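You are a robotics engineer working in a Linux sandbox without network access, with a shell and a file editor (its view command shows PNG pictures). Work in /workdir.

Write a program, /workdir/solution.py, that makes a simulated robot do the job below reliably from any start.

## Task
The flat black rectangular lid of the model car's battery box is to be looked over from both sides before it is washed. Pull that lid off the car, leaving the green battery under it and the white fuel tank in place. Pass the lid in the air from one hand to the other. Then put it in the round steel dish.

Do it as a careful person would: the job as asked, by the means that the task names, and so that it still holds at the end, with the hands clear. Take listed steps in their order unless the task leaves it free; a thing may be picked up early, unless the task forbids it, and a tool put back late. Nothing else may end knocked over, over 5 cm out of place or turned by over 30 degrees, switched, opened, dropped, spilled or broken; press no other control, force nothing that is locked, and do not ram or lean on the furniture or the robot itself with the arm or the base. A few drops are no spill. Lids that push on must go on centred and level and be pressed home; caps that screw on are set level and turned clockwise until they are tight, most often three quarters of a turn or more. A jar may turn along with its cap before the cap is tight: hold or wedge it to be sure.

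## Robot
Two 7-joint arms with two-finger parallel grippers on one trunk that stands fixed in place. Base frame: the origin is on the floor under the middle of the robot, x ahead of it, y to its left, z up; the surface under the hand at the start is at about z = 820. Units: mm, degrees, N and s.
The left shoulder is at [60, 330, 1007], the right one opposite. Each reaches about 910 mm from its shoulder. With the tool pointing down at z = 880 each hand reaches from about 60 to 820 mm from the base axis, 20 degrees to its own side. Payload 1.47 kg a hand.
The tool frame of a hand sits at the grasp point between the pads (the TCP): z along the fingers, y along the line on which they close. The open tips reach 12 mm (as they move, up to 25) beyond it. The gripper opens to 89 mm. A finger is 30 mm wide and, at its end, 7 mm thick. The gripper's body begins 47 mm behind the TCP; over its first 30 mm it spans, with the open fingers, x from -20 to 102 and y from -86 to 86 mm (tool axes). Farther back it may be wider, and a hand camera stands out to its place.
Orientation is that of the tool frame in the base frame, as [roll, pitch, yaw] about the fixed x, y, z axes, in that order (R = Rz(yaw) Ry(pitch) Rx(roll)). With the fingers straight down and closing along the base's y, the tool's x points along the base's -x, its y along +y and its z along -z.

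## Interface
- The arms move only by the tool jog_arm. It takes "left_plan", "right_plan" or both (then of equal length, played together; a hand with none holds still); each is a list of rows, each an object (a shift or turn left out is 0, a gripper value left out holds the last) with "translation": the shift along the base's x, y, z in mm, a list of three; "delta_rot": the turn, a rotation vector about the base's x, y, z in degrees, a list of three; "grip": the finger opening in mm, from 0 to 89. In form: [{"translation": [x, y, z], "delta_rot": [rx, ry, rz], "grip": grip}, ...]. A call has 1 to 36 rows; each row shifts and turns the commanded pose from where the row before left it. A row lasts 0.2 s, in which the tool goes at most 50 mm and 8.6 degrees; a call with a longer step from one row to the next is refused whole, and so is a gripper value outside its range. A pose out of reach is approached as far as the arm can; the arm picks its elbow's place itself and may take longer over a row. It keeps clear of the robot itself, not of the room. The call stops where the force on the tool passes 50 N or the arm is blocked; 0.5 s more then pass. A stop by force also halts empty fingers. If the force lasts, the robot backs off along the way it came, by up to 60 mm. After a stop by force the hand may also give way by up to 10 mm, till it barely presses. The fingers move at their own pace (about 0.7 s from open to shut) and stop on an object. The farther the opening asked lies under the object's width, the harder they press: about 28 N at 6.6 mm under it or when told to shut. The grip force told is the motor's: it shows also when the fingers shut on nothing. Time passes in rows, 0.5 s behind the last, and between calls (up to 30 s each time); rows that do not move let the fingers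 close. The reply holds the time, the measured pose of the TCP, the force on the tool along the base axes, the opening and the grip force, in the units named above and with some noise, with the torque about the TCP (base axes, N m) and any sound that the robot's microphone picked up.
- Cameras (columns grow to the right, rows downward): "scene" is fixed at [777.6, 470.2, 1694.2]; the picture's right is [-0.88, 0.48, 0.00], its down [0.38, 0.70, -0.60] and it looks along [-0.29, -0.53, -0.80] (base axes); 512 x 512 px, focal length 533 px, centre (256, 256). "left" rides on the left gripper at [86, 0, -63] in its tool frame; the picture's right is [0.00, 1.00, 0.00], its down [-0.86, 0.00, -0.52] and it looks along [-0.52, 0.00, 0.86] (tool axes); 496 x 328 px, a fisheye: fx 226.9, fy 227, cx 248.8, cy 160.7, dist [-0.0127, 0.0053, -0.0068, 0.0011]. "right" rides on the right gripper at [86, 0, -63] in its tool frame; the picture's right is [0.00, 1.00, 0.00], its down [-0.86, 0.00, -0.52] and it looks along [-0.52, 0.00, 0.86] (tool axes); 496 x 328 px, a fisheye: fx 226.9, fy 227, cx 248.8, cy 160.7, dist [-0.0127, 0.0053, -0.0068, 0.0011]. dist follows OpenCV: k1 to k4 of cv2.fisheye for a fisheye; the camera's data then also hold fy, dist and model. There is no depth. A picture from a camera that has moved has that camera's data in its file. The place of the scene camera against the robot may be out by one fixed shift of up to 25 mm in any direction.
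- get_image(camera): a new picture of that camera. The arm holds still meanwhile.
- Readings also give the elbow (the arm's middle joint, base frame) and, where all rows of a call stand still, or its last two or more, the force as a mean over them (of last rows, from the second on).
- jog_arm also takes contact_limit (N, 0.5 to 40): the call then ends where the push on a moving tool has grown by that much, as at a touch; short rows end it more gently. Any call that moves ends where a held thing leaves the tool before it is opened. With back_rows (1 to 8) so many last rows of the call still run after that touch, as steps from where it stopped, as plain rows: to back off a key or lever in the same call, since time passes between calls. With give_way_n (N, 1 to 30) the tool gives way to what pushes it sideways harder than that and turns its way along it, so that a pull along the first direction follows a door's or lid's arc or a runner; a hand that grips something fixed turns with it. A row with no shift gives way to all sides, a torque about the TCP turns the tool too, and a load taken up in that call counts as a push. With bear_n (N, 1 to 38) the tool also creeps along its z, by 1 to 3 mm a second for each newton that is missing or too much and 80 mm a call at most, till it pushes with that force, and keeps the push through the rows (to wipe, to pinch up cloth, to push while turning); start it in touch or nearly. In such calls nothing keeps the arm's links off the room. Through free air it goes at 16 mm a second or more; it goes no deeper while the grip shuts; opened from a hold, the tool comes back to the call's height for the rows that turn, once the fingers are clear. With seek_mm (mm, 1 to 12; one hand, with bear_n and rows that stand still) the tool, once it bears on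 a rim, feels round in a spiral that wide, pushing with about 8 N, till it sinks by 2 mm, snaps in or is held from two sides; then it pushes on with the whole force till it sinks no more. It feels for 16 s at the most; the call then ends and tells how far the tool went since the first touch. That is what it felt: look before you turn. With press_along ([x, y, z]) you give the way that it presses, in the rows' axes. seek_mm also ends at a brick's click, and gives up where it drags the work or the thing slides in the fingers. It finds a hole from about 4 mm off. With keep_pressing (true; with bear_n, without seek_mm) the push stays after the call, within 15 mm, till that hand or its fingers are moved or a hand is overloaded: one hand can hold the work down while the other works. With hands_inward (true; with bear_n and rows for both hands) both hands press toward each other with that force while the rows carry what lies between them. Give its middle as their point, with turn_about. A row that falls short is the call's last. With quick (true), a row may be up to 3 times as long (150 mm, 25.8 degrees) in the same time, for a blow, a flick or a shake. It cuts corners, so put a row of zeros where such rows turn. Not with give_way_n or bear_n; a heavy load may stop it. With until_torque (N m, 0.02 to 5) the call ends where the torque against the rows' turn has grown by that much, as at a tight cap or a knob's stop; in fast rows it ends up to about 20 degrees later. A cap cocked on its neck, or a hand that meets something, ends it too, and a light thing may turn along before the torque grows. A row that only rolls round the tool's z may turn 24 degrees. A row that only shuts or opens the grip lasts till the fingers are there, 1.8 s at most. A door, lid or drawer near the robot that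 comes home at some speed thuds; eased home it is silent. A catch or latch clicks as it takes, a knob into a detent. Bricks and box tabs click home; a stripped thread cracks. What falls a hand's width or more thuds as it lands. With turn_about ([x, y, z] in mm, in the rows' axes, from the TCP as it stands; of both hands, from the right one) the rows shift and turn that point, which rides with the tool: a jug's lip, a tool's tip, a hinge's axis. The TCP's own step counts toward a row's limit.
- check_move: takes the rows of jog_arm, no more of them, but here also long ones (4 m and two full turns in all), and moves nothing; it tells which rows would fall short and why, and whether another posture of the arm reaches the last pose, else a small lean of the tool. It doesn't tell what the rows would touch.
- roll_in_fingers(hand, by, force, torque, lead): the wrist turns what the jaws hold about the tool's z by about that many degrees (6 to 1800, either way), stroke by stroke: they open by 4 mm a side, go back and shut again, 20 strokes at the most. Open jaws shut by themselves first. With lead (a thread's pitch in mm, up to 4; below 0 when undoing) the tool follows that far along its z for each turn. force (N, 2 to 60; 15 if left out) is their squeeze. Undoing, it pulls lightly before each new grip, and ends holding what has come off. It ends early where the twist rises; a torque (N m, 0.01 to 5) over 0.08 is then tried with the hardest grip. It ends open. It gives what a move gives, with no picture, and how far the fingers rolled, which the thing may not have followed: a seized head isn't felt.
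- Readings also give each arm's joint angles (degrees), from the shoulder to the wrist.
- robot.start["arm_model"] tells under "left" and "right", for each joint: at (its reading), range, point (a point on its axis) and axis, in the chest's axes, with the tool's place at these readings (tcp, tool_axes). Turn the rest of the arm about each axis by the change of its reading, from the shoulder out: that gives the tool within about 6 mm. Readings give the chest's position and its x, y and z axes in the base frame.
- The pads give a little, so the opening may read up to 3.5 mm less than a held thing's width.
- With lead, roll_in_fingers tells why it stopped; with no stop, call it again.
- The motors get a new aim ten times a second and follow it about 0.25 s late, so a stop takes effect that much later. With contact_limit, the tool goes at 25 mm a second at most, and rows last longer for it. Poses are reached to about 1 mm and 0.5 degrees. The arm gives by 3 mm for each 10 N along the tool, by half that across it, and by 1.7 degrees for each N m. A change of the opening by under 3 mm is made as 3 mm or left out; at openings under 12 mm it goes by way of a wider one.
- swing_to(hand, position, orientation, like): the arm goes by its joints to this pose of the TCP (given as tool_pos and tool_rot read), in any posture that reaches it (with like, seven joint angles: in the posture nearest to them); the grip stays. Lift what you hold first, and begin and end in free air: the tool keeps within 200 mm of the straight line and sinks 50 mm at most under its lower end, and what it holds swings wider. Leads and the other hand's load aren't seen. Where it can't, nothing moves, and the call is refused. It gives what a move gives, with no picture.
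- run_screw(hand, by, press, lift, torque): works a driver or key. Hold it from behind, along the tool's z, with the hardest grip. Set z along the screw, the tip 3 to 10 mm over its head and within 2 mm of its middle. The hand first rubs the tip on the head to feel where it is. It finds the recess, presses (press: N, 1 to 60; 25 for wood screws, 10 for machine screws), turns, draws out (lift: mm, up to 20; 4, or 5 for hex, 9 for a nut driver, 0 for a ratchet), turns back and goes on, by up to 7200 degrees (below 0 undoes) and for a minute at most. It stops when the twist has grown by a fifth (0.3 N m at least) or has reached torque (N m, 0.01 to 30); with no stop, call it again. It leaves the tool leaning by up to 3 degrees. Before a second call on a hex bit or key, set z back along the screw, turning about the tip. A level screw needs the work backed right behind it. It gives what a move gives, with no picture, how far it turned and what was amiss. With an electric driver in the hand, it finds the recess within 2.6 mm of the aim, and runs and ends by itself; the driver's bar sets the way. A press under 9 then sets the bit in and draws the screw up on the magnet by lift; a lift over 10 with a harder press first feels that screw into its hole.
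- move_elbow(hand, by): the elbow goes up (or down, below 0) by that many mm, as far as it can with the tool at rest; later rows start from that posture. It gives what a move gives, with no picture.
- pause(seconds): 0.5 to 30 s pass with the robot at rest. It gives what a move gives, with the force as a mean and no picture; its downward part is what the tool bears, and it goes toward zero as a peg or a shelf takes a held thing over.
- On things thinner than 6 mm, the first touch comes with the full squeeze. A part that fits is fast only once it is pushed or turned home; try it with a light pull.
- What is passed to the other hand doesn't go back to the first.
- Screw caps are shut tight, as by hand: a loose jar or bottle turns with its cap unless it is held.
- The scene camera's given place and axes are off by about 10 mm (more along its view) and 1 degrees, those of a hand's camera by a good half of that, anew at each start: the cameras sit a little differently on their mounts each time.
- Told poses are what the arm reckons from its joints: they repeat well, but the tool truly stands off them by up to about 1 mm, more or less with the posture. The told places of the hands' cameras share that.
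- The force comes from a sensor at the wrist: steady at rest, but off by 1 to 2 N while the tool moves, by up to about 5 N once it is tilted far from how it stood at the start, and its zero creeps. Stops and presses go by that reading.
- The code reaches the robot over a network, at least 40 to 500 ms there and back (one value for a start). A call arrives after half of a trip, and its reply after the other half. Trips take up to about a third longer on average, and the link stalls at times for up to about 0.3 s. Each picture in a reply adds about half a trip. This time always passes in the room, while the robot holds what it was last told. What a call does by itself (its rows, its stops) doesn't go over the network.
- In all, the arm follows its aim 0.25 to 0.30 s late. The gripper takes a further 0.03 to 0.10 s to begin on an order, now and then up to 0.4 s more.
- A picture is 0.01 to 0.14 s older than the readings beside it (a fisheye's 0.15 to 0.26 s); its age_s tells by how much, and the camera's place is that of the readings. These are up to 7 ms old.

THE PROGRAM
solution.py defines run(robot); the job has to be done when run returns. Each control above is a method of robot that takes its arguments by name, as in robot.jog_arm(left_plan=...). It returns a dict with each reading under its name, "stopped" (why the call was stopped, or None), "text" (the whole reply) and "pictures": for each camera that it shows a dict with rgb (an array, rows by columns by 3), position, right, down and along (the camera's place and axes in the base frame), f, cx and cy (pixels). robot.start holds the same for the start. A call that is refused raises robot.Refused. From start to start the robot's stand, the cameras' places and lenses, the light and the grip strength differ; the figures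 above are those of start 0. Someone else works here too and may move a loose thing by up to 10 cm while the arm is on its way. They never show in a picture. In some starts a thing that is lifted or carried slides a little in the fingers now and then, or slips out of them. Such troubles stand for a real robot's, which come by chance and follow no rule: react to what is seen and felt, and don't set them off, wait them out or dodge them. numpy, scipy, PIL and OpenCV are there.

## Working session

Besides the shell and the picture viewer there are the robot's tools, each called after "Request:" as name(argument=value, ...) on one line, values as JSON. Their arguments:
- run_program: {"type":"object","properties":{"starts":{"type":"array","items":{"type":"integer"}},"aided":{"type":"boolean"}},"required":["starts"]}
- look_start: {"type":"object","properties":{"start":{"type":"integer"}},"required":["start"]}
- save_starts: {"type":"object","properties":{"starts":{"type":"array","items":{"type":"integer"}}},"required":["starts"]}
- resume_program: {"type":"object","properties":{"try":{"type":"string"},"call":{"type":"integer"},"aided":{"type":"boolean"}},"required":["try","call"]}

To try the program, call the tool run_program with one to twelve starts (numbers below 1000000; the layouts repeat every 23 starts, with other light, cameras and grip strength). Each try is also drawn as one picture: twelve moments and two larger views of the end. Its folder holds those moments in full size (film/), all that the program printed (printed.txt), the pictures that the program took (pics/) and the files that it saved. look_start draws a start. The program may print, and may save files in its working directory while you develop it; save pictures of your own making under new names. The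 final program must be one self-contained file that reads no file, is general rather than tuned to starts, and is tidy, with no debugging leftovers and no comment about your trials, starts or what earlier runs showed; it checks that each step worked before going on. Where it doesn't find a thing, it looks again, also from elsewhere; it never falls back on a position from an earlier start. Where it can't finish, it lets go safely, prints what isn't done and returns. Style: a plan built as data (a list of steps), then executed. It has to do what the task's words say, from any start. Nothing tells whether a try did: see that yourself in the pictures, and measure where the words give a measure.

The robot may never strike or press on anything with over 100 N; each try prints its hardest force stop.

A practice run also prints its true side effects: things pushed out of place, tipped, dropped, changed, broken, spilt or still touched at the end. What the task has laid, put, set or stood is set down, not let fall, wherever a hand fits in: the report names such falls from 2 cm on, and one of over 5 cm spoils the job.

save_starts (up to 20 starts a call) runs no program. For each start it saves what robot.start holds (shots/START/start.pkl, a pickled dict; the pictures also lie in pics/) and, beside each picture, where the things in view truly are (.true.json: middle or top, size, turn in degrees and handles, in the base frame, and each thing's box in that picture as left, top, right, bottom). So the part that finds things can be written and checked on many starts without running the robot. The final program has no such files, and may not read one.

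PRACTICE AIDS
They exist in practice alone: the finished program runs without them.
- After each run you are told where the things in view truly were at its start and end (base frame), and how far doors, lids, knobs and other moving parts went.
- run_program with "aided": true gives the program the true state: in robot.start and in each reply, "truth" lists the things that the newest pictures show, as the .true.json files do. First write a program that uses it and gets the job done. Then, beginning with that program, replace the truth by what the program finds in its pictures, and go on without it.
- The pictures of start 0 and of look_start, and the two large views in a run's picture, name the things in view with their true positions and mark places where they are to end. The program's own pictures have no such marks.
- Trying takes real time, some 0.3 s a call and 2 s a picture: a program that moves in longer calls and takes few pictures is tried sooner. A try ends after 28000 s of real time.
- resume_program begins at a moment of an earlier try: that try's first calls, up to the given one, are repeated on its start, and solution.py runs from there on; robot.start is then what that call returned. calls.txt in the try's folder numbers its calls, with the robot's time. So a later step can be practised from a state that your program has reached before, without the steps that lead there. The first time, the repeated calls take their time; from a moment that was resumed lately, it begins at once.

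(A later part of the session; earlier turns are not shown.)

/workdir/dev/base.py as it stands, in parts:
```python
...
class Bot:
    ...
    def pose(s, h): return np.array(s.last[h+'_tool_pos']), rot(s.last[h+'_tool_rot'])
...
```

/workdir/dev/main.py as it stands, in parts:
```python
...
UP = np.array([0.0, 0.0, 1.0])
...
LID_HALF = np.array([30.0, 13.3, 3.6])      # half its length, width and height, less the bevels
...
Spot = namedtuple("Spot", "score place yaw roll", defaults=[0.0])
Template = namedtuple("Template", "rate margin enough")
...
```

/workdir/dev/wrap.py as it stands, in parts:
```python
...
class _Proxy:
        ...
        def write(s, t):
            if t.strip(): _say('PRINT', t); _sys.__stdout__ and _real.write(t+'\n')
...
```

```bash
cd /workdir && cat dev/main.py
```

```text
"""Pull the battery box lid off the model car, pass it from the left hand to the right,
and set it down in the steel dish.  Units are mm, degrees and N, in the base frame."""

import itertools
import math
from collections import namedtuple

import cv2
import numpy as np
from scipy.spatial.transform import Rotation

UP = np.array([0.0, 0.0, 1.0])
UPRIGHT = np.zeros(3)

# Heights
TABLE = 820.0
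DISH_RIM = TABLE + 25
SEAT = TABLE + 41.5            # top of the lid while it is on the battery box
CARRY = TABLE + 62             # top of the lid while it is carried
PASS = TABLE + 90              # top of the lid while it is passed on
CLEAR = TABLE + 145            # TCP with the fingers over everything on the car

# Sizes.  On the lid, u runs toward the car's front and v toward the tank.
DISH_RADIUS = 57.5
LID_HALF = np.array([30.0, 13.3, 3.6])      # half its length, width and height, less the bevels
SHIFT = 17.0                   # how far the lid is moved from the tank to let a finger in
TIP = 25.0                     # how far the nearly shut fingers reach beyond the TCP

# Yaw and lean of the left and the right tool while the lid is passed
GIVING = (270, np.array([-20.0, 0.0, 0.0]))
TAKING = (-90, np.array([45.0, 0.0, 0.0]))

WORK_AREA = np.array([560.0, 0.0, TABLE])
LID_FIT_ENOUGH = 0.3
SETBACKS_ALLOWED = 10

Spot = namedtuple("Spot", "score place yaw roll", defaults=[0.0])
Template = namedtuple("Template", "rate margin enough")
Grip = namedtuple("Grip", "u v opening least most")
Step = namedtuple("Step", "name action remedy")

BY_NUB = Grip(u=15.5, v=-9.0, opening=17, least=4, most=10)      # the small stud on the lid's top
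BY_SIDES = Grip(u=18.0, v=0.0, opening=39, least=24, most=32)
BY_SIDES_OR_FACES = BY_SIDES._replace(least=6)


class Setback(Exception):
    """A step did not have the result that it should have."""


def axes(yaw):
    """Level unit vectors: along the heading, and to the right of it."""
    c, s = math.cos(math.radians(yaw)), math.sin(math.radians(yaw))
    return np.array([c, s, 0.0]), np.array([s, -c, 0.0])


def at_height(point, z):
    return np.array([point[0], point[1], z])


def apart(a, b):
    return math.hypot(a[0] - b[0], a[1] - b[1])


def turn_between(a, b, period):
    return (b - a + period / 2) % period - period / 2


def spread(middle, half, step):
    return middle + np.arange(-half, half + step / 2, step)


# ---------------------------------------------------------------- seeing

def project(picture, points):
    """Pixel columns and rows of points of the room."""
    offset = points - picture["position"]
    x, y, z = (offset @ picture[axis] for axis in ("right", "down", "along"))
    if "dist" in picture:
        radius = np.hypot(x, y) + 1e-9
        angle = np.arctan2(radius, z)
        scale = angle * np.polyval([*picture["dist"][::-1], 1.0], angle ** 2) / radius
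    else:
        scale = 1.0 / np.maximum(z, 1e-3)
    return (picture["cx"] + picture["f"] * scale * x,
            picture["cy"] + picture.get("fy", picture["f"]) * scale * y)


def balanced(picture):
    """The picture with its usual colour, that of the table, scaled to 1."""
    rgb = picture["rgb"].astype(np.float32) + 12
    lit = rgb.sum(axis=2) >= np.percentile(rgb.sum(axis=2), 20)
    return dict(picture, rgb=rgb / np.median(rgb[lit], axis=0))


class TopView:
    """A picture redrawn on a level plane, with u along a heading and v to the right of it.
    Its methods give one value for each place within reach of the centre."""

    def __init__(self, picture, centre, yaw, reach, margin, step):
        half = round(reach / step)
        self.step, self.margin, self.count = step, round(margin / step), 2 * half + 1
        ticks = np.arange(-half - self.margin, half + self.margin + 1) * step
        u, v = axes(yaw)
        points = centre + ticks[None, :, None] * u + ticks[:, None, None] * v
        columns, rows = (pixels.astype(np.float32) for pixels in project(picture, points))
        self.red, self.green, self.blue = cv2.split(cv2.remap(
            picture["rgb"], columns, rows, cv2.INTER_LINEAR, borderMode=cv2.BORDER_REPLICATE))
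        self.grey = np.log((self.red + self.green + self.blue) / 3)
        self.places = self.at(points, 0, 0)

    def at(self, layer, u, v):
        column, row = self.margin + round(u / self.step), self.margin + round(v / self.step)
        return layer[row:row + self.count, column:column + self.count]

    def mean(self, layer, u0, u1, v0, v1):
        size = tuple(2 * int(side / self.step / 2) + 1 for side in (u1 - u0, v1 - v0))
        return self.at(cv2.blur(layer, size), (u0 + u1) / 2, (v0 + v1) / 2)

    def brighter(self, box, other, full):
        """From -1 to 1: how much brighter one box is than the other."""
        return np.tanh((self.mean(self.grey, *box) - self.mean(self.grey, *other)) / full)

    def slopes(self, half_full):
        """Brightness slopes along u and v, squashed so that weak edges count too."""
        along_v, along_u = np.gradient(cv2.GaussianBlur(self.grey, (0, 0), 0.8), self.step)
        size = np.hypot(along_u, along_v) + half_full
        return along_u / size, along_v / size


def rate_car(view):
    """The white tank beside the lid, the dark front end, and the blue bumper ahead."""
    blue = np.clip(2.5 * (np.minimum(view.green, view.blue) - view.red), 0, 1)
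    white = np.log(np.minimum(np.minimum(view.red, view.green), view.blue))
    bow = [(150, 175, -40, 10), (160, 185, 10, 70), (150, 175, 70, 120)]
    bumper = (np.mean([view.mean(blue, *box) for box in bow], axis=0)
              - np.maximum(view.mean(blue, 70, 130, -15, 95), view.mean(blue, 205, 235, -15, 95)))
    tank = (view.mean(white, -25, 25, 16, 44)
            - np.maximum(view.mean(white, -25, 25, -14, 8), view.mean(white, 45, 130, 0, 65)))
    return np.sqrt(np.clip(bumper, 0, None) * np.clip(tank, 0, None))


def rate_nub(view):
    """The nub shows as a dark square on the lid."""
    nub = (12.5, 19, -12, -6)
    return (view.brighter((5, 11, -12, -6), nub, 0.4) + view.brighter((21, 27, -12, -6), nub, 0.4)) / 2


def rate_seated_lid(view):
    """The white edge of the tank along the lid, the shadows at its ends, and its nub."""
    flange = sum(view.brighter((u, u + 16, 14, 17), (u, u + 16, 11, 14), 0.8) for u in (-26, -8, 10))
    ends = (view.brighter((27, 30, -11, 10), (30, 33, -11, 10), 0.4)
            + view.brighter((-30, -27, -11, 10), (-33, -30, -11, 10), 0.4))
    return flange / 6 + ends / 8 + rate_nub(view) / 4


def rate_finger_room(view):
    """How bare the places are where two fingers would stand beside the lid's u end."""
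    busy = np.hypot(*view.slopes(0.15))
    patches = [view.mean(busy, u - 5, u + 5, v - 5, v + 5)
               for u in spread(BY_SIDES.u, 10, 10) for v in (-25, 25)]
    return 1 - np.max(patches, axis=0)


def rate_dish(view):
    """A round rim of the dish's size with something bright inside."""
    along_u, along_v = view.slopes(0.02)
    ways = [axes(angle)[0][:2] for angle in range(0, 360, 5)]
    rim = np.mean([-c * view.at(along_u, DISH_RADIUS * c, DISH_RADIUS * s)
                   - s * view.at(along_v, DISH_RADIUS * c, DISH_RADIUS * s) for c, s in ways], axis=0)
    bright = view.mean(np.clip(2 * view.grey - 0.6, 0, 1), -38, 38, -38, 38)
    return rim * np.clip(bright / 0.12, 0, 1)


CAR = Template(rate_car, margin=240, enough=0.45)
SEATED_LID = Template(rate_seated_lid, margin=36, enough=0.45)
LID_NUB = Template(rate_nub, margin=30, enough=0.45)
FINGER_ROOM = Template(rate_finger_room, margin=36, enough=0.7)
DISH = Template(rate_dish, margin=64, enough=0.35)


def search(picture, template, centre, reach, step, yaws=(0,), rises=(0,)):
    """The spot within reach of the centre that fits the template best."""
    best = Spot(-np.inf, centre, 0.0)
    for rise in rises:
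        for yaw in yaws:
            view = TopView(picture, centre + rise * UP, yaw, reach, template.margin, step)
            scores = template.rate(view)
            index = np.unravel_index(np.argmax(scores), scores.shape)
            if scores[index] > best.score:
                best = Spot(float(scores[index]), view.places[index], float(yaw))
    return best


def middle_of(first, second, enough):
    """One spot from two opposite views, in which the camera's mounting errors cancel."""
    turn = turn_between(first.yaw, second.yaw, 180)
    score = min(first.score, second.score)
    if score < enough or apart(first.place, second.place) > 35 or abs(turn) > 8:
        return None
    return Spot(score, (first.place + second.place) / 2, first.yaw + turn / 2, (first.roll + second.roll) / 2)


class EdgeView:
    """The edges of a picture, redrawn on a level plane, against which boxes are rated.
    Places and directions in it are complex numbers, column + 1j * row."""

    STEP = 0.8

    def __init__(self, picture, centre, reach):
        view = TopView(picture, centre, 0, 0, reach, self.STEP)
        self.camera, self.centre, self.middle = picture["position"], centre, view.margin
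        red, green, blue = view.red, view.green, view.blue
        layers = (view.grey, 1.5 * np.log(red / blue), 1.5 * np.log(green / np.sqrt(red * blue)))
        gradients = (np.gradient(cv2.GaussianBlur(layer, (0, 0), 1.1), self.STEP) for layer in layers)
        slopes = np.array([right + 1j * down for down, right in gradients])
        power = np.sum(np.abs(slopes) ** 2, axis=0)
        inner = slice(self.middle // 2, -self.middle // 2)
        grain = np.percentile(power[inner, inner], 25)
        across = np.sum(slopes ** 2, axis=0) / (power + grain + 0.01 ** 2)
        marks = power / (power + 8 * grain + 0.03 ** 2) + np.clip(3 * np.log(green / np.maximum(red, blue)), 0, 1)
        self.sharp = np.dstack([across.real, across.imag, marks]).astype(np.float32)
        self.soften(0.4)

    def soften(self, blur):
        real, imaginary, self.marks = cv2.split(cv2.GaussianBlur(self.sharp, (0, 0), blur / self.STEP))
        self.across = real + 1j * imaginary

    def pixels(self, points):
        rays = points - self.camera
        flat = self.camera - self.centre + rays * (self.centre[2] - self.camera[2]) / rays[:, 2:]
        return (flat[:, 0] - 1j * flat[:, 1]) / self.STEP + self.middle * (1 + 1j)

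    def mean_along(self, layer, starts, ends, count):
        line = np.linspace(starts, ends, count + 2)[1:-1]
        rows, columns = (np.clip(part + 0.5, 0, 2 * self.middle).astype(int) for part in (line.imag, line.real))
        return layer[rows, columns].mean(axis=0)

    def rate(self, middles, rotations):
        """For boxes of the lid's size: edges on all four sides, and a plain face that is not green."""
        toward_camera = np.sign(np.einsum("ni,nik->nk", self.camera - middles, rotations))
        half_axes = rotations * (toward_camera * LID_HALF)[:, None, :]

        def line(start, end):
            return [self.pixels(middles + half_axes @ corner) for corner in (start, end)]

        def long_edge(v, w):
            return edge(*line((-1, v, w), (1, v, w)), 10)

        def short_edge(u, w):
            return edge(*line((u, -1, w), (u, 1, w)), 5)

        def edge(starts, ends, count):
            return -np.real(self.mean_along(self.across, starts, ends, count) * np.exp(-2j * np.angle(ends - starts)))

        sides = [long_edge(-1, 1), (long_edge(1, 1) + long_edge(1, -1)) / 2,
                 short_edge(-1, 1), (short_edge(1, 1) + short_edge(1, -1)) / 2]
        marks = [self.mean_along(self.marks, *line((-0.95, v, 1), (0.95, v, 1)), 7) for v in (-0.4, 0.4)]
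        return 0.6 * np.mean(sides, axis=0) + 0.4 * np.min(sides, axis=0) - np.mean(marks, axis=0)


def fit_lid(pictures, centre, reach, seat):
    """The lid, lying in any way near the centre but not beyond its seat, that suits all pictures best.
    Many random poses (x, y, z, yaw, pitch, roll) climb toward a fit, on ever sharper edges."""
    centre, bounds = at_height(centre, TABLE + 25), np.array([reach, reach, 45])
    views = [EdgeView(picture, centre, reach + 70) for picture in pictures]

    def rate(poses):
        middles, rotations = poses[:, :3], Rotation.from_euler("ZYX", poses[:, 3:], degrees=True).as_matrix()
        possible = np.all(np.abs(middles - centre) < bounds, axis=1) & ((middles - seat.place) @ axes(seat.yaw)[1] < 18)
        return np.where(possible, np.mean([view.rate(middles, rotations) for view in views], axis=0), -1)

    chance, count = np.random.default_rng(0), 40000 + 20 * reach ** 2
    poses = np.column_stack([centre + chance.uniform(-1, 1, (count, 3)) * [reach, reach, 28],
                             chance.uniform(0, 180, count), chance.normal(0, 10, count),
                             chance.normal(0, chance.choice([12, 12, 70], count))])
    for blur, keep, rounds in ((2.8, count // 50, 20), (1.2, 400, 40), (0.4, 50, 100)):
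        for view in views:
            view.soften(blur)
        scores = rate(poses)
        best = np.argsort(-scores)[:keep]
        poses, scores = poses[best], scores[best]
        for _ in range(rounds):
            stride = blur * chance.uniform(0.3, 1.5, (keep, 1)) * [0.7, 0.7, 1.2, 1.5, 2.5, 4]
            tried = poses + chance.normal(0, stride)
            rated = rate(tried)
            poses, scores = np.where((rated > scores)[:, None], tried, poses), np.maximum(rated, scores)
    pose = poses[np.argmax(scores)]
    return Spot(scores.max(), pose[:3] + LID_HALF[2] * UP, pose[3], abs(turn_between(0, pose[5], 180)))


def height_error(pictures, centre):
    """How much too high these pictures place things: the table's grain matches only at one height."""
    def agreement(rise):
        greys = [TopView(picture, at_height(centre, TABLE + rise), 0, 0, 110, 1).grey for picture in pictures]
        grain = [np.tanh((cv2.GaussianBlur(grey, (0, 0), 1) - cv2.GaussianBlur(grey, (0, 0), 4)) / 0.005)
                 for grey in greys]
        return sum(np.mean(first * second) for first, second in itertools.combinations(grain, 2))

    return max(spread(0, 24, 1), key=agreement)


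# ---------------------------------------------------------------- moving

def orientation(yaw, lean):
    """Fingers down with the camera behind the heading, then leaned by a rotation vector."""
    return (Rotation.from_rotvec(lean, degrees=True)
            * Rotation.from_euler("xyz", [180, 0, 180 + yaw], degrees=True))


class Hand:
    """One arm with its gripper and camera."""

    def __init__(self, robot, reading, name, side):
        self.robot, self.reading, self.name = robot, reading, name
        self.shoulder = np.array(robot.start["chest position"]) + [60, 330 * side, 0]
        self.middle_yaw = 150 * side        # the wrist turns 180 degrees either way from here
        self.home = np.array([330, 260 * side, TABLE + 260])
        self.grip = None                    # how the lid is held, if it is
        self.lid = None                     # the middle of its top, as last felt by this hand
        self.lid_in_tool = None
< truncated lines 323-377 >
...s as it is."""
        yaw_now, lean_now = self.stance()
        turn = 0 if yaw is None else self.within_wrist_range(yaw) - yaw_now
        tilt = np.zeros(3) if lean is None else np.asarray(lean) - lean_now
        shift = point - self.position
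        count = math.ceil(max(np.linalg.norm(shift) / pace, (abs(turn) + np.linalg.norm(tilt)) / 8, 1))
        path = [orientation(yaw_now + turn * part, lean_now + tilt * part) for part in np.linspace(0, 1, count + 1)]
        rows = [{"translation": (shift / count).tolist(),
                 "delta_rot": (after * before.inv()).as_rotvec(degrees=True).tolist()}
                for before, after in zip(path, path[1:])]
        if opening is not None:
            rows = [dict(row, grip=opening) for row in rows]
        stopped = self.play(rows)
        if stopped or np.linalg.norm(point - self.position) > 8:
            raise Setback(f"the {self.name} hand did not get where it should ({stopped})")

    def feel(self, shift, limit=3, pace=1.2):
        """Moves slowly by a shift and tells whether it met something on the way."""
        count = math.ceil(np.linalg.norm(shift) / pace)
        return bool(self.play([{"translation": (shift / count).tolist()}] * count, contact_limit=limit))

    def rise_to(self, z):
        """Goes straight up, leaning no less than now and as much as the reach needs."""
        if self.position[2] < z - 1:
            top = at_height(self.position, z)
            self.go(top, lean=max(self.stance()[1], self.lean_to_reach(top), key=np.linalg.norm), pace=20)

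    def park(self):
        self.rise_to(CLEAR + 20)
        self.go(self.home, self.middle_yaw + 60, UPRIGHT)

    def carry(self, place, yaw=None, lean=None, pace=30):
        """Moves the held lid to a place."""
        rotation = self.rotation if yaw is None else orientation(yaw, lean)
        self.go(place - rotation.apply(self.lid_in_tool), yaw, lean, pace)

    def take(self, grip, lid):
        """Shuts the fingers on the lid, which is at the given place."""
        self.lid = lid
        self.play([{"grip": 0}])
        if not grip.least < self.gap < grip.most:
            found = self.gap
            self.play([{"grip": grip.opening}])
            raise Setback(f"the {self.name} fingers shut to {found} mm, which is not the lid")
        self.grip = grip
        self.lid_in_tool = self.rotation.inv().apply(lid - self.position)

    def release(self):
        grip, self.grip = self.grip, None
        self.play([{"grip": grip.opening}])

    def lay_down(self):
        """Lowers the held lid on to whatever is under it and lets go."""
        self.feel((TABLE - self.lid[2]) * UP, pace=2)
        self.release()

    def look(self):
        self.play([{}])
        return balanced(self.robot.get_image(camera=self.name)["pictures"][self.name])

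    def look_from(self, point, yaw):
        self.go(point, yaw, self.lean_to_reach(point), opening=89)
        return self.look()

    def look_round(self, point, yaw):
        """Three pictures of a place, from three points and with the same heading."""
        u, v = axes(yaw)
        return [self.look_from(at_height(point + ahead * u + aside * v, CLEAR), yaw)
                for ahead, aside in ((46, 45), (46, -45), (-14, 0))]


# ---------------------------------------------------------------- the job

class Job:
    """The hands, and what is known so far."""

    def __init__(self, robot):
        reading = dict(robot.start)
        self.robot = robot
        self.left, self.right = Hand(robot, reading, "left", 1), Hand(robot, reading, "right", -1)
        self.hand = self.left       # the hand in charge of the lid
        self.dish = None            # the middle of the dish's rim
        self.seat = None            # the lid's spot on the car
        self.lid = None             # the spot where the lid lies
        self.grip = None            # how to pick it up there; None while the tank is in the way
        self.misses = 0             # searches since it was last picked up

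    def pictures_of_table(self):
        """Ever more pictures of the work area: from where the cameras are, then from elsewhere."""
        for camera in ("left", "right", "scene"):
            yield balanced(self.robot.get_image(camera=camera)["pictures"][camera])
        hand = self.right if self.left.grip else self.left
        hand.rise_to(CLEAR)
        for x, y in ((600, 250), (650, 0), (450, 0)):
            yield hand.look_from(np.array([x, y if hand is self.left else -y, TABLE + 280]), 0)
        hand.go(hand.home)

    def find(self, name, template, z, step, yaws=(0,)):
        for picture in self.pictures_of_table():
            spot = search(picture, template, at_height(WORK_AREA, z), 330, step, yaws)
            if spot.score >= template.enough:
                return spot
        raise Setback(f"the {name} is not to be seen")

    @property
    def meeting_place(self):
        """Where the lid is passed: over the table beside the car."""
        u, v = axes(self.seat.yaw)
        return at_height(self.seat.place + 35 * u - 135 * v, PASS)


def find_dish(job):
    job.dish = job.find("dish", DISH, DISH_RIM, 2.5).place


def find_car(job):
    job.seat = job.find("car", CAR, SEAT, 5, range(0, 360, 6))


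def park_left(job):
    job.left.park()


def park_right(job):
    job.right.park()


def measure_lid(job):
    """Looks at the seated lid from above, then closely from both ends."""
    hand = job.left

    def locate(picture, guess, reach, swing):
        spot = search(picture, SEATED_LID, guess.place, reach, 1, spread(guess.yaw, swing, 3))
        return search(picture, SEATED_LID, spot.place, 3, 1 / 3, spread(spot.yaw, 3, 0.5))

    hand.rise_to(CLEAR)
    picture = hand.look_from(at_height(job.seat.place, CLEAR + 20), job.seat.yaw)
    car = search(picture, CAR, job.seat.place, 130, 4, spread(job.seat.yaw, 24, 3))
    rough = locate(picture, car, 40, 12)
    if rough.score < SEATED_LID.enough:
        raise Setback("the lid is not where the car was seen")
    over = rough.place + BY_NUB.v * axes(rough.yaw)[1] + 62 * UP
    hand.go(at_height(over, CLEAR), lean=hand.lean_to_reach(at_height(over, CLEAR)))
    spots = [locate(hand.look_from(over, rough.yaw + turn), rough, 30, 6) for turn in (0, 180)]
    lid = middle_of(*spots, SEATED_LID.enough)
    if lid is None:
        raise Setback("the two views of the lid do not agree")
    job.seat = job.lid = lid


def take_from_above(hand, lid, grip):
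    """Feels down for the lid's top round the nub, or else for what is under the lid, and grips."""
    u, v = axes(lid.yaw)
    hand.lid = lid.place
    over = at_height(lid.place + grip.u * u + grip.v * v, max(lid.place[2], SEAT) + TIP + 20)
    hand.go(over, lid.yaw + 180, UPRIGHT, pace=20, opening=grip.opening)
    touched = hand.feel((lid.place[2] + TIP - 16 - over[2]) * UP)
    if grip is not BY_NUB:
        hand.take(grip, lid.place)
        hand.lid_in_tool[1] = 0
    elif touched:
        hand.take(grip, at_height(lid.place, hand.position[2] - TIP))
    else:
        raise Setback("the fingers did not meet the lid's top")


def pull_lid_off(job):
    """Pulls the lid up by its nub and rests it on the car, a finger's room from the tank."""
    if job.grip:
        return
    hand, seat = job.left, job.seat
    take_from_above(hand, job.lid, BY_NUB)
    hand.carry(hand.lid + 7 * UP, pace=2)
    hand.carry(at_height(seat.place - SHIFT * axes(seat.yaw)[1], hand.lid[2]), seat.yaw + 180, UPRIGHT, pace=5)
    if not hand.feel(-12 * UP, limit=2, pace=1):
        hand.lay_down()
        raise Setback("the lid found nothing to rest on")
    job.lid, job.grip = seat._replace(place=hand.lid - UP), BY_SIDES
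    hand.release()
    hand.rise_to(job.lid.place[2] + TIP + 20)


def pick_lid_up(job):
    hand = job.hand
    if hand.grip:
        return
    take_from_above(hand, job.lid, job.grip)
    if hand.feel(max(CARRY - hand.lid[2], 15) * UP, limit=10, pace=5):
        hand.release()
        raise Setback("what the fingers hold does not come up")
    job.misses = 0


def find_loose_lid(job):
    """Looks for the lid round where the hand last had it, measures it, and chooses a grip."""
    hand = job.hand
    if hand.grip:
        return
    hand.rise_to(CLEAR)
    for dx, dy, swing in ((0, 0, 120), (0, 0, 60), (-90, 0, 120), (0, -90, 120), (0, 90, 120), (90, 0, 120)):
        centre = hand.lid + [dx, dy, 0]
        heading = hand.middle_yaw + math.copysign(swing, hand.stance()[0] - hand.middle_yaw)
        front = hand.look_round(centre, heading)
        first = fit_lid(front, centre, 75, job.seat)
        if first.score < LID_FIT_ENOUGH:
            continue
        back = hand.look_round(first.place, heading + 180)
        second = fit_lid(back, first.place, 30, job.seat)
        lid = middle_of(first, second, LID_FIT_ENOUGH)
        if lid:
            lid = lid._replace(place=lid.place - height_error(back, lid.place) * UP)
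            choose_grip(job, lid, [(front[-1], first), (back[-1], second)])
            over = at_height(lid.place, CLEAR)
            hand.go(over, job.lid.yaw + 180, hand.lean_to_reach(over), opening=BY_SIDES.opening)
            return
    raise Setback("the lid is not to be seen")


def choose_grip(job, lid, views):
    """Takes an end with room beside it, or else the nub; after a miss, the next best way."""
    def fit(template, turn, reach):
        spots = [search(picture, template, spot.place, reach, 0.7, [lid.yaw + turn]) for picture, spot in views]
        place = at_height(np.mean([spot.place for spot in spots], axis=0), lid.place[2])
        return Spot(np.mean([spot.score for spot in spots]), place, lid.yaw + turn)

    u, v = ((lid.place - job.seat.place) @ axis for axis in axes(job.seat.yaw))
    askew = turn_between(job.seat.yaw, lid.yaw, 180)
    if abs(u) < 12 and v > -24 and abs(askew) < 15 and lid.roll < 35:
        on_car = fit(LID_NUB, job.seat.yaw + askew - lid.yaw, 2)
        on_car = on_car._replace(place=at_height(on_car.place, SEAT + 1))
        ways = [(on_car, BY_SIDES), (on_car, None)] if v < -12 else [(on_car, None)]
    else:
        across = BY_SIDES if lid.roll < 35 else BY_SIDES_OR_FACES
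        ways = [(fit(FINGER_ROOM, turn, 0), across) for turn in (0, 180)]
        nubs = [fit(LID_NUB, turn, 2) for turn in (0, 180) if lid.roll < 35]
        ways += [(nub._replace(score=FINGER_ROOM.enough), BY_NUB) for nub in nubs if nub.score >= LID_NUB.enough]
        ways.sort(key=lambda way: -way[0].score)
    job.lid, job.grip = ways[job.misses % len(ways)]
    job.misses += 1


def offer_lid(job):
    job.left.carry(at_height(job.meeting_place, job.left.lid[2]))
    job.left.carry(job.meeting_place, *GIVING)


def pass_lid(job):
    """The right fingers close round the free end of the lid; then the left ones open."""
    left, right = job.left, job.right
    ahead = orientation(*TAKING).apply(UP)
    goal = left.lid + orientation(*GIVING).apply([-13, 0, 6]) - TIP * ahead
    right.go(goal - 130 * ahead, *TAKING, opening=50)
    try:
        left.check_hold()
        right.go(goal - 45 * ahead)
        if right.feel(goal - right.position, limit=4, pace=5):
            raise Setback("the right hand met something before it was round the lid")
        right.take(BY_SIDES_OR_FACES, left.lid)
        left.release()
        right.check_hold()
    except Setback:
        right.go(goal - 130 * ahead, opening=50)
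        raise
    job.hand = right


def give_up_offer(job):
    if job.left.grip:
        job.left.lay_down()


def withdraw_left(job):
    left = job.left
    left.go(left.position - left.rotation.apply(35 * UP), pace=12)
    left.park()


def look_at_dish(job):
    picture = job.right.look()
    return picture, search(picture, DISH, job.dish, 130, 1.5, rises=spread(0, 12, 4))


def bring_over_dish(job):
    """Follows the dish with the hand's camera until the lid hangs over its middle."""
    hand = job.right
    for _ in range(4):
        hand.carry(at_height(job.dish, CARRY))
        _, dish = look_at_dish(job)
        if dish.score < DISH.enough:
            find_dish(job)
            continue
        job.dish = at_height(dish.place, DISH_RIM)
        if apart(job.dish, hand.lid) < 12:
            return
    raise Setback("the dish does not show under the lid")


def set_lid_down(job):
    """Lowers the lid a little beyond the middle, since it settles back toward a leaning hand."""
    hand = job.right
    hand.carry(at_height(job.dish + hand.rotation.apply(7 * UP), DISH_RIM + 22), pace=10)
    if not hand.feel(-42 * UP) or hand.lid[2] > DISH_RIM + 12:
        hand.carry(at_height(hand.lid, CARRY), pace=10)
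        raise Setback("the lid did not meet the floor of the dish")
    hand.release()
    hand.rise_to(hand.position[2] + 70)


def check_lid_in_dish(job):
    picture, dish = look_at_dish(job)
    if dish.score < DISH.enough or fit_lid([picture], dish.place, 30, job.seat).score < LID_FIT_ENOUGH:
        raise Setback("the lid does not show in the dish")


def give_up(job):
    for hand in (job.left, job.right):
        try:
            if hand.grip:
                hand.lay_down()
            hand.rise_to(CLEAR + 20)
        except (Setback, job.robot.Refused) as trouble:
            print(f"While clearing the {hand.name} hand: {trouble}")


# After a setback a step's remedy is carried out, and the step is tried again.
RETRIEVE = [find_loose_lid, pull_lid_off, pick_lid_up]
PLAN = [
    Step("find the dish", find_dish, []),
    Step("find the car", find_car, []),
    Step("move the right hand aside", park_right, []),
    Step("measure the lid", measure_lid, [park_left, find_car]),
    Step("pull the lid off the car", pull_lid_off, [find_loose_lid]),
    Step("pick the lid up", pick_lid_up, [find_loose_lid, pull_lid_off]),
    Step("offer the lid to the right hand", offer_lid, RETRIEVE),
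    Step("pass the lid to the right hand", pass_lid, [park_right, give_up_offer, *RETRIEVE, offer_lid]),
    Step("clear the left hand", withdraw_left, []),
    Step("bring the lid over the dish", bring_over_dish, RETRIEVE),
    Step("set the lid down in the dish", set_lid_down, [*RETRIEVE, bring_over_dish]),
    Step("check that the lid is in the dish", check_lid_in_dish, [*RETRIEVE, bring_over_dish, set_lid_down]),
    Step("clear the right hand", park_right, []),
]


def run(robot):
    job = Job(robot)
    setbacks = 0
    for index, step in enumerate(PLAN):
        actions = [step.action]
        while actions:
            try:
                actions.pop(0)(job)
            except (Setback, robot.Refused) as trouble:
                print(f"Trying to {step.name}: {trouble}")
                setbacks += 1
                if setbacks > SETBACKS_ALLOWED:
                    give_up(job)
                    print("Not done: " + "; ".join(left.name for left in PLAN[index:]))
                    return
                actions = [*step.remedy, step.action]
    print("Done: the lid lies in the dish.")
```

```bash
cd /workdir; ls dev; ls; cat dev/wrap.py dev/drop.py
```

```text
M.pkl
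ba.py
ba2.py
base.py
box.py
cams.py
collect.py
data.py
drop.py
ds.py
ex1.py
ex2.py
ex3.py
ex4.py
ex5.py
ex6.py
ex7.py
ex8.py
ex9.py
hm.py
main.py
main_v1.py
see.py
show.sh
stat.py
summ.py
t_box.py
t_box2.py
t_fit.py
t_high.py
t_seat.py
t_seat2.py
t_tab.py
vis.py
wrap.py
dev
pics
runs
shots
solution.py
start0
view


# ======== dev logging ========
import pickle as _pk, contextlib as _cl, traceback as _tb, sys as _sys
_run = run; _search = search; _LOG = []; _OUT = []
def _say(*a): _OUT.append(' '.join(str(x) for x in a))
np.set_printoptions(precision=1, suppress=True, linewidth=200)
def search(picture, template, centre, reach, step, yaws=(0,), rises=(0,)):
    r = _search(picture, template, centre, reach, step, yaws, rises)
    _say('  see', template.rate.__name__[5:], 'pic', len(_LOG)-1, '%.2f' % r.score, r.place, '%.1f' % r.yaw)
    return r
class _Proxy:
    def __init__(s, r): s.r = r; s.start = r.start; s.Refused = r.Refused; s.last = dict(r.start); s.T = {}; s.n = 0
    def _note(s, rep):
        s.last.update({k: v for k, v in rep.items() if k != 'pictures'}); s.n += 1
        for t in rep.get('truth') or []: s.T[t['name']] = t
        t = s.T.get('battery box lid'); d = s.T.get('steel parts dish')
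        return ('lid %s %s %s' % (t['centre'], t['yaw'], t['tilt']) if t else '') + (' dish %s' % d['centre'][:2] if d else '')
    def jog_arm(s, **k):
        h = 'left' if 'left_plan' in k else 'right'
        f = _sys._getframe(1); names = []
        while f and f.f_code.co_name != 'run': names.append(f.f_code.co_name); f = f.f_back
        rep = (HOOK and HOOK(s, h, k, '/'.join(names[::-1][:-1]))) or s.r.jog_arm(**k); tr = s._note(rep)
        _say(s.n, 't%.1f' % rep['clock'], '/'.join(names[::-1][:-1]), h[0], np.array(rep[h+'_tool_pos']), 'F', np.array(rep[h+'_force']), 'gap', rep[h+'_finger_gap'],
             'STOP '+rep['stopped'][rep['stopped'].find(':')+2:][:28] if rep['stopped'] else '', [l for l in rep['text'].split('\n') if 'heard' in l] or '', tr)
        return rep
    def get_image(s, camera):
        rep = s.r.get_image(camera=camera); s._note(rep)
        _LOG.append({'tag': _sys._getframe(2).f_code.co_name, 'cam': camera, 'pic': rep['pictures'][camera], 'rep': dict(s.last, truth=list(s.T.values()))})
        return rep
HOOK = None
_choose = choose_grip
def choose_grip(job, lid, views):
    _choose(job, lid, views); _say('  CHOICE', {None: 'pull', BY_NUB: 'nub', BY_SIDES: 'sides', BY_SIDES_OR_FACES: 'any'}[job.grip], '%.2f' % job.lid.score, job.lid.place, '%.0f roll %.0f' % (job.lid.yaw, lid.roll))
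def run(robot):
    class W:
        def write(s, t):
            if t.strip(): _say('PRINT', t); _sys.__stdout__ and _real.write(t+'\n')
        def flush(s): pass
    _real = _sys.stdout
    try:
        with _cl.redirect_stdout(W()): _run(_Proxy(robot))
    except Exception as e: _say(_tb.format_exc()); print(_tb.format_exc() if type(e).__name__ != '_Enough' else '')
    open('out.txt', 'w').write('\n'.join(_OUT)+'\n'); _pk.dump(_LOG, open('log.pkl', 'wb'))
_fit = fit_lid
def fit_lid(*a):
    r = _fit(*a); _say('  fit pic', len(_LOG)-1, '%.2f' % r.score, r.place, '%.0f roll %.0f' % (r.yaw, r.roll)); return r

# ======== forced drops ========
import zlib as _z
def _mk(modes):
    st = {}
    def hook(s, h, k, path):
        if not st:
            rng = np.random.default_rng(_z.crc32(repr(s.start['left_tool_pos']).encode()))
            st.update(mode=modes[rng.integers(len(modes))], frac=rng.random(), moving=rng.random() < .5, done=False); _say('MODE', st)
        if st['done'] or path != st['mode'][0]: return None
        st['n'] = st.get('n', 0) + 1
        if st['n'] < st['mode'][1]: return None
        st['done'] = True
        rows = k[h+'_plan']; lo, hi = st['mode'][2]; fr = lo + (hi-lo)*st['frac']
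        T = np.sum([r.get('translation', [0,0,0]) for r in rows], axis=0)*fr; R = np.sum([r.get('delta_rot', [0,0,0]) for r in rows], axis=0)*fr
        n = max(1, round(len(rows)*fr)); g = s.last[h+'_finger_gap']
        if st['moving']:
            new = [dict(r) for r in rows[:n+1]]; new[max(n-2, 0)]['grip'] = g+8
            s.r.jog_arm(**{h+'_plan': new})
        else:
            s.r.jog_arm(**{h+'_plan': [{'translation': (T/len(rows)).tolist(), 'delta_rot': (R/len(rows)).tolist()}]*len(rows)})
            s.r.jog_arm(**{h+'_plan': [{'grip': g+8}]})
        _say('FORCED DROP', st['mode'], '%.2f' % fr, st['moving'])
        return s.r.jog_arm(**{h+'_plan': [{'grip': 0}]})
    return hook
```

```bash
cd /workdir && sed -n 315,382p dev/main.py; cat dev/show.sh; cat dev/t_fit.py
```

```text
        self.robot, self.reading, self.name = robot, reading, name
        self.shoulder = np.array(robot.start["chest position"]) + [60, 330 * side, 0]
        self.middle_yaw = 150 * side        # the wrist turns 180 degrees either way from here
        self.home = np.array([330, 260 * side, TABLE + 260])
        self.grip = None                    # how the lid is held, if it is
        self.lid = None                     # the middle of its top, as last felt by this hand
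        self.lid_in_tool = None

    @property
    def position(self):
        return np.array(self.reading[self.name + "_tool_pos"])

    @property
    def rotation(self):
        return Rotation.from_euler("xyz", self.reading[self.name + "_tool_rot"], degrees=True)

    @property
    def gap(self):
        return self.reading[self.name + "_finger_gap"]

    def within_wrist_range(self, yaw):
        return self.middle_yaw + np.clip(turn_between(self.middle_yaw, yaw, 360), -176, 176)

    def stance(self):
        """The yaw and the lean that the tool has now."""
        across = np.cross(-UP, self.rotation.apply(UP))
        lean = np.degrees(across / np.sinc(math.asin(min(np.linalg.norm(across), 1.0)) / np.pi))
        upright = Rotation.from_rotvec(-lean, degrees=True) * self.rotation
        yaw = upright.as_euler("xyz", degrees=True)[2] - 180
        return self.middle_yaw + turn_between(self.middle_yaw, yaw, 360), lean

    def lean_to_reach(self, point):
        """The least outward lean of the tool with which the arm reaches a point."""
        outward = at_height(point - self.shoulder, 0)
        outward /= np.linalg.norm(outward)
        for angle in range(0, 40, 2):
            lean = angle * np.cross(outward, UP)
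            wrist = point + Rotation.from_rotvec(lean, degrees=True).apply(247 * UP - 76 * outward)
            if np.linalg.norm(wrist - self.shoulder) < 632:
                break
        return lean

    def check_hold(self):
        if self.grip:
            self.lid = self.position + self.rotation.apply(self.lid_in_tool)
            if self.gap < 3:
                self.release()
                raise Setback(f"the lid left the {self.name} hand")

    def play(self, rows, **options):
        """Runs the rows and tells why they were stopped, if they were."""
        self.check_hold()
        for first in range(0, len(rows), 36):
            self.reading.update(self.robot.jog_arm(**{self.name + "_plan": rows[first:first + 36]}, **options))
            stopped = self.reading["stopped"]
            if stopped:
                break
        self.check_hold()
        return stopped

    def go(self, point, yaw=None, lean=None, pace=40, opening=None):
        """Moves straight to a point, at so many mm a row; what is left out stays as it is."""
        yaw_now, lean_now = self.stance()
        turn = 0 if yaw is None else self.within_wrist_range(yaw) - yaw_now
        tilt = np.zeros(3) if lean is None else np.asarray(lean) - lean_now
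        shift = point - self.position
        count = math.ceil(max(np.linalg.norm(shift) / pace, (abs(turn) + np.linalg.norm(tilt)) / 8, 1))
        path = [orientation(yaw_now + turn * part, lean_now + tilt * part) for part in np.linspace(0, 1, count + 1)]
#!/bin/bash
# show.sh RUN FROM TO
sed -e 's/ dish \[.*//' -e 's/\.0\b//g' -e 's/  */ /g' -e 's/the force on the tool change/touch/' runs/$1/out.txt | grep -v '/look ' | awk -v a=$2 -v b=$3 '/^[0-9]/{n=$1} n>=a&&n<=b'
import sys; sys.path.insert(0,'dev')
from t_box import *
def one(i):
    n,A,Bv,t=C[i]; c=np.array(t['centre']); seat=M.Spot(1,t['seat'][0],123)
    F=[M.balanced(e['pic']) for e in A]; K=[M.balanced(e['pic']) for e in Bv]; t0=time.time()
    a=M.fit_lid(F,c+[-25,-15,0],75,seat); t1=time.time()-t0; b=M.fit_lid(K,a.place,30,seat); l=M.middle_of(a,b,0.3)
    o=f"{n:6s} t{t['tilt']:3d} {a.score:.2f} {b.score:.2f} roll {a.roll:3.0f} {b.roll:3.0f} {t1:.1f}s"
    if l and len(K)>1:
        h=M.height_error(K,l.place); h2=M.height_error(F,l.place); top=c[2]+(1.5 if t['tilt']<90 else 6.5)
        o+=f" d {(l.place-c)[:2].round(1)} dz {l.place[2]-h-top:5.1f} (h {h} {h2}) yaw {M.turn_between(t['yaw'],l.yaw,180):4.1f}"
        views=[(F[-1],a),(K[-1],b)]
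        for T,r in ((M.LID_NUB,2),(M.FINGER_ROOM,0)):
            o+=' |'
            for turn in (0,180):
                S=[M.search(p,T,s.place,r,0.7,[l.yaw+turn]) for p,s in views]; o+=' %.2f'%np.mean([s.score for s in S])
                if T is M.LID_NUB and np.mean([s.score for s in S])>.45: o+=str((np.mean([s.place for s in S],axis=0)-c)[:2].round(1))
    return o
with Pool(2) as p: print('\n'.join(p.map(one,range(len(C)))))
```

```bash
cd /workdir && python3 - <<'E'
import re
s=open('dev/main.py').read()
s=s.replace("FINGER_ROOM = Template(rate_finger_room, margin=36, enough=0.7)","FINGER_ROOM = Template(rate_finger_room, margin=36, enough=0.73)")
s=s.replace("return Spot(scores.max(), pose[:3] + LID_HALF[2] * UP, pose[3]","return Spot(scores.max(), pose[:3] + LID_TOP * UP, pose[3]")
s=s.replace("SHIFT = 17.0 ","LID_TOP = 7.0                  # from the middle of the box that its edges show up to its top\nSHIFT = 17.0 ")
open('dev/main.py','w').write(s)
E
cat dev/main.py dev/wrap.py > solution.py; python3 -c "import ast;ast.parse(open('/workdir/solution.py').read())"
```

```text
(no output)
```

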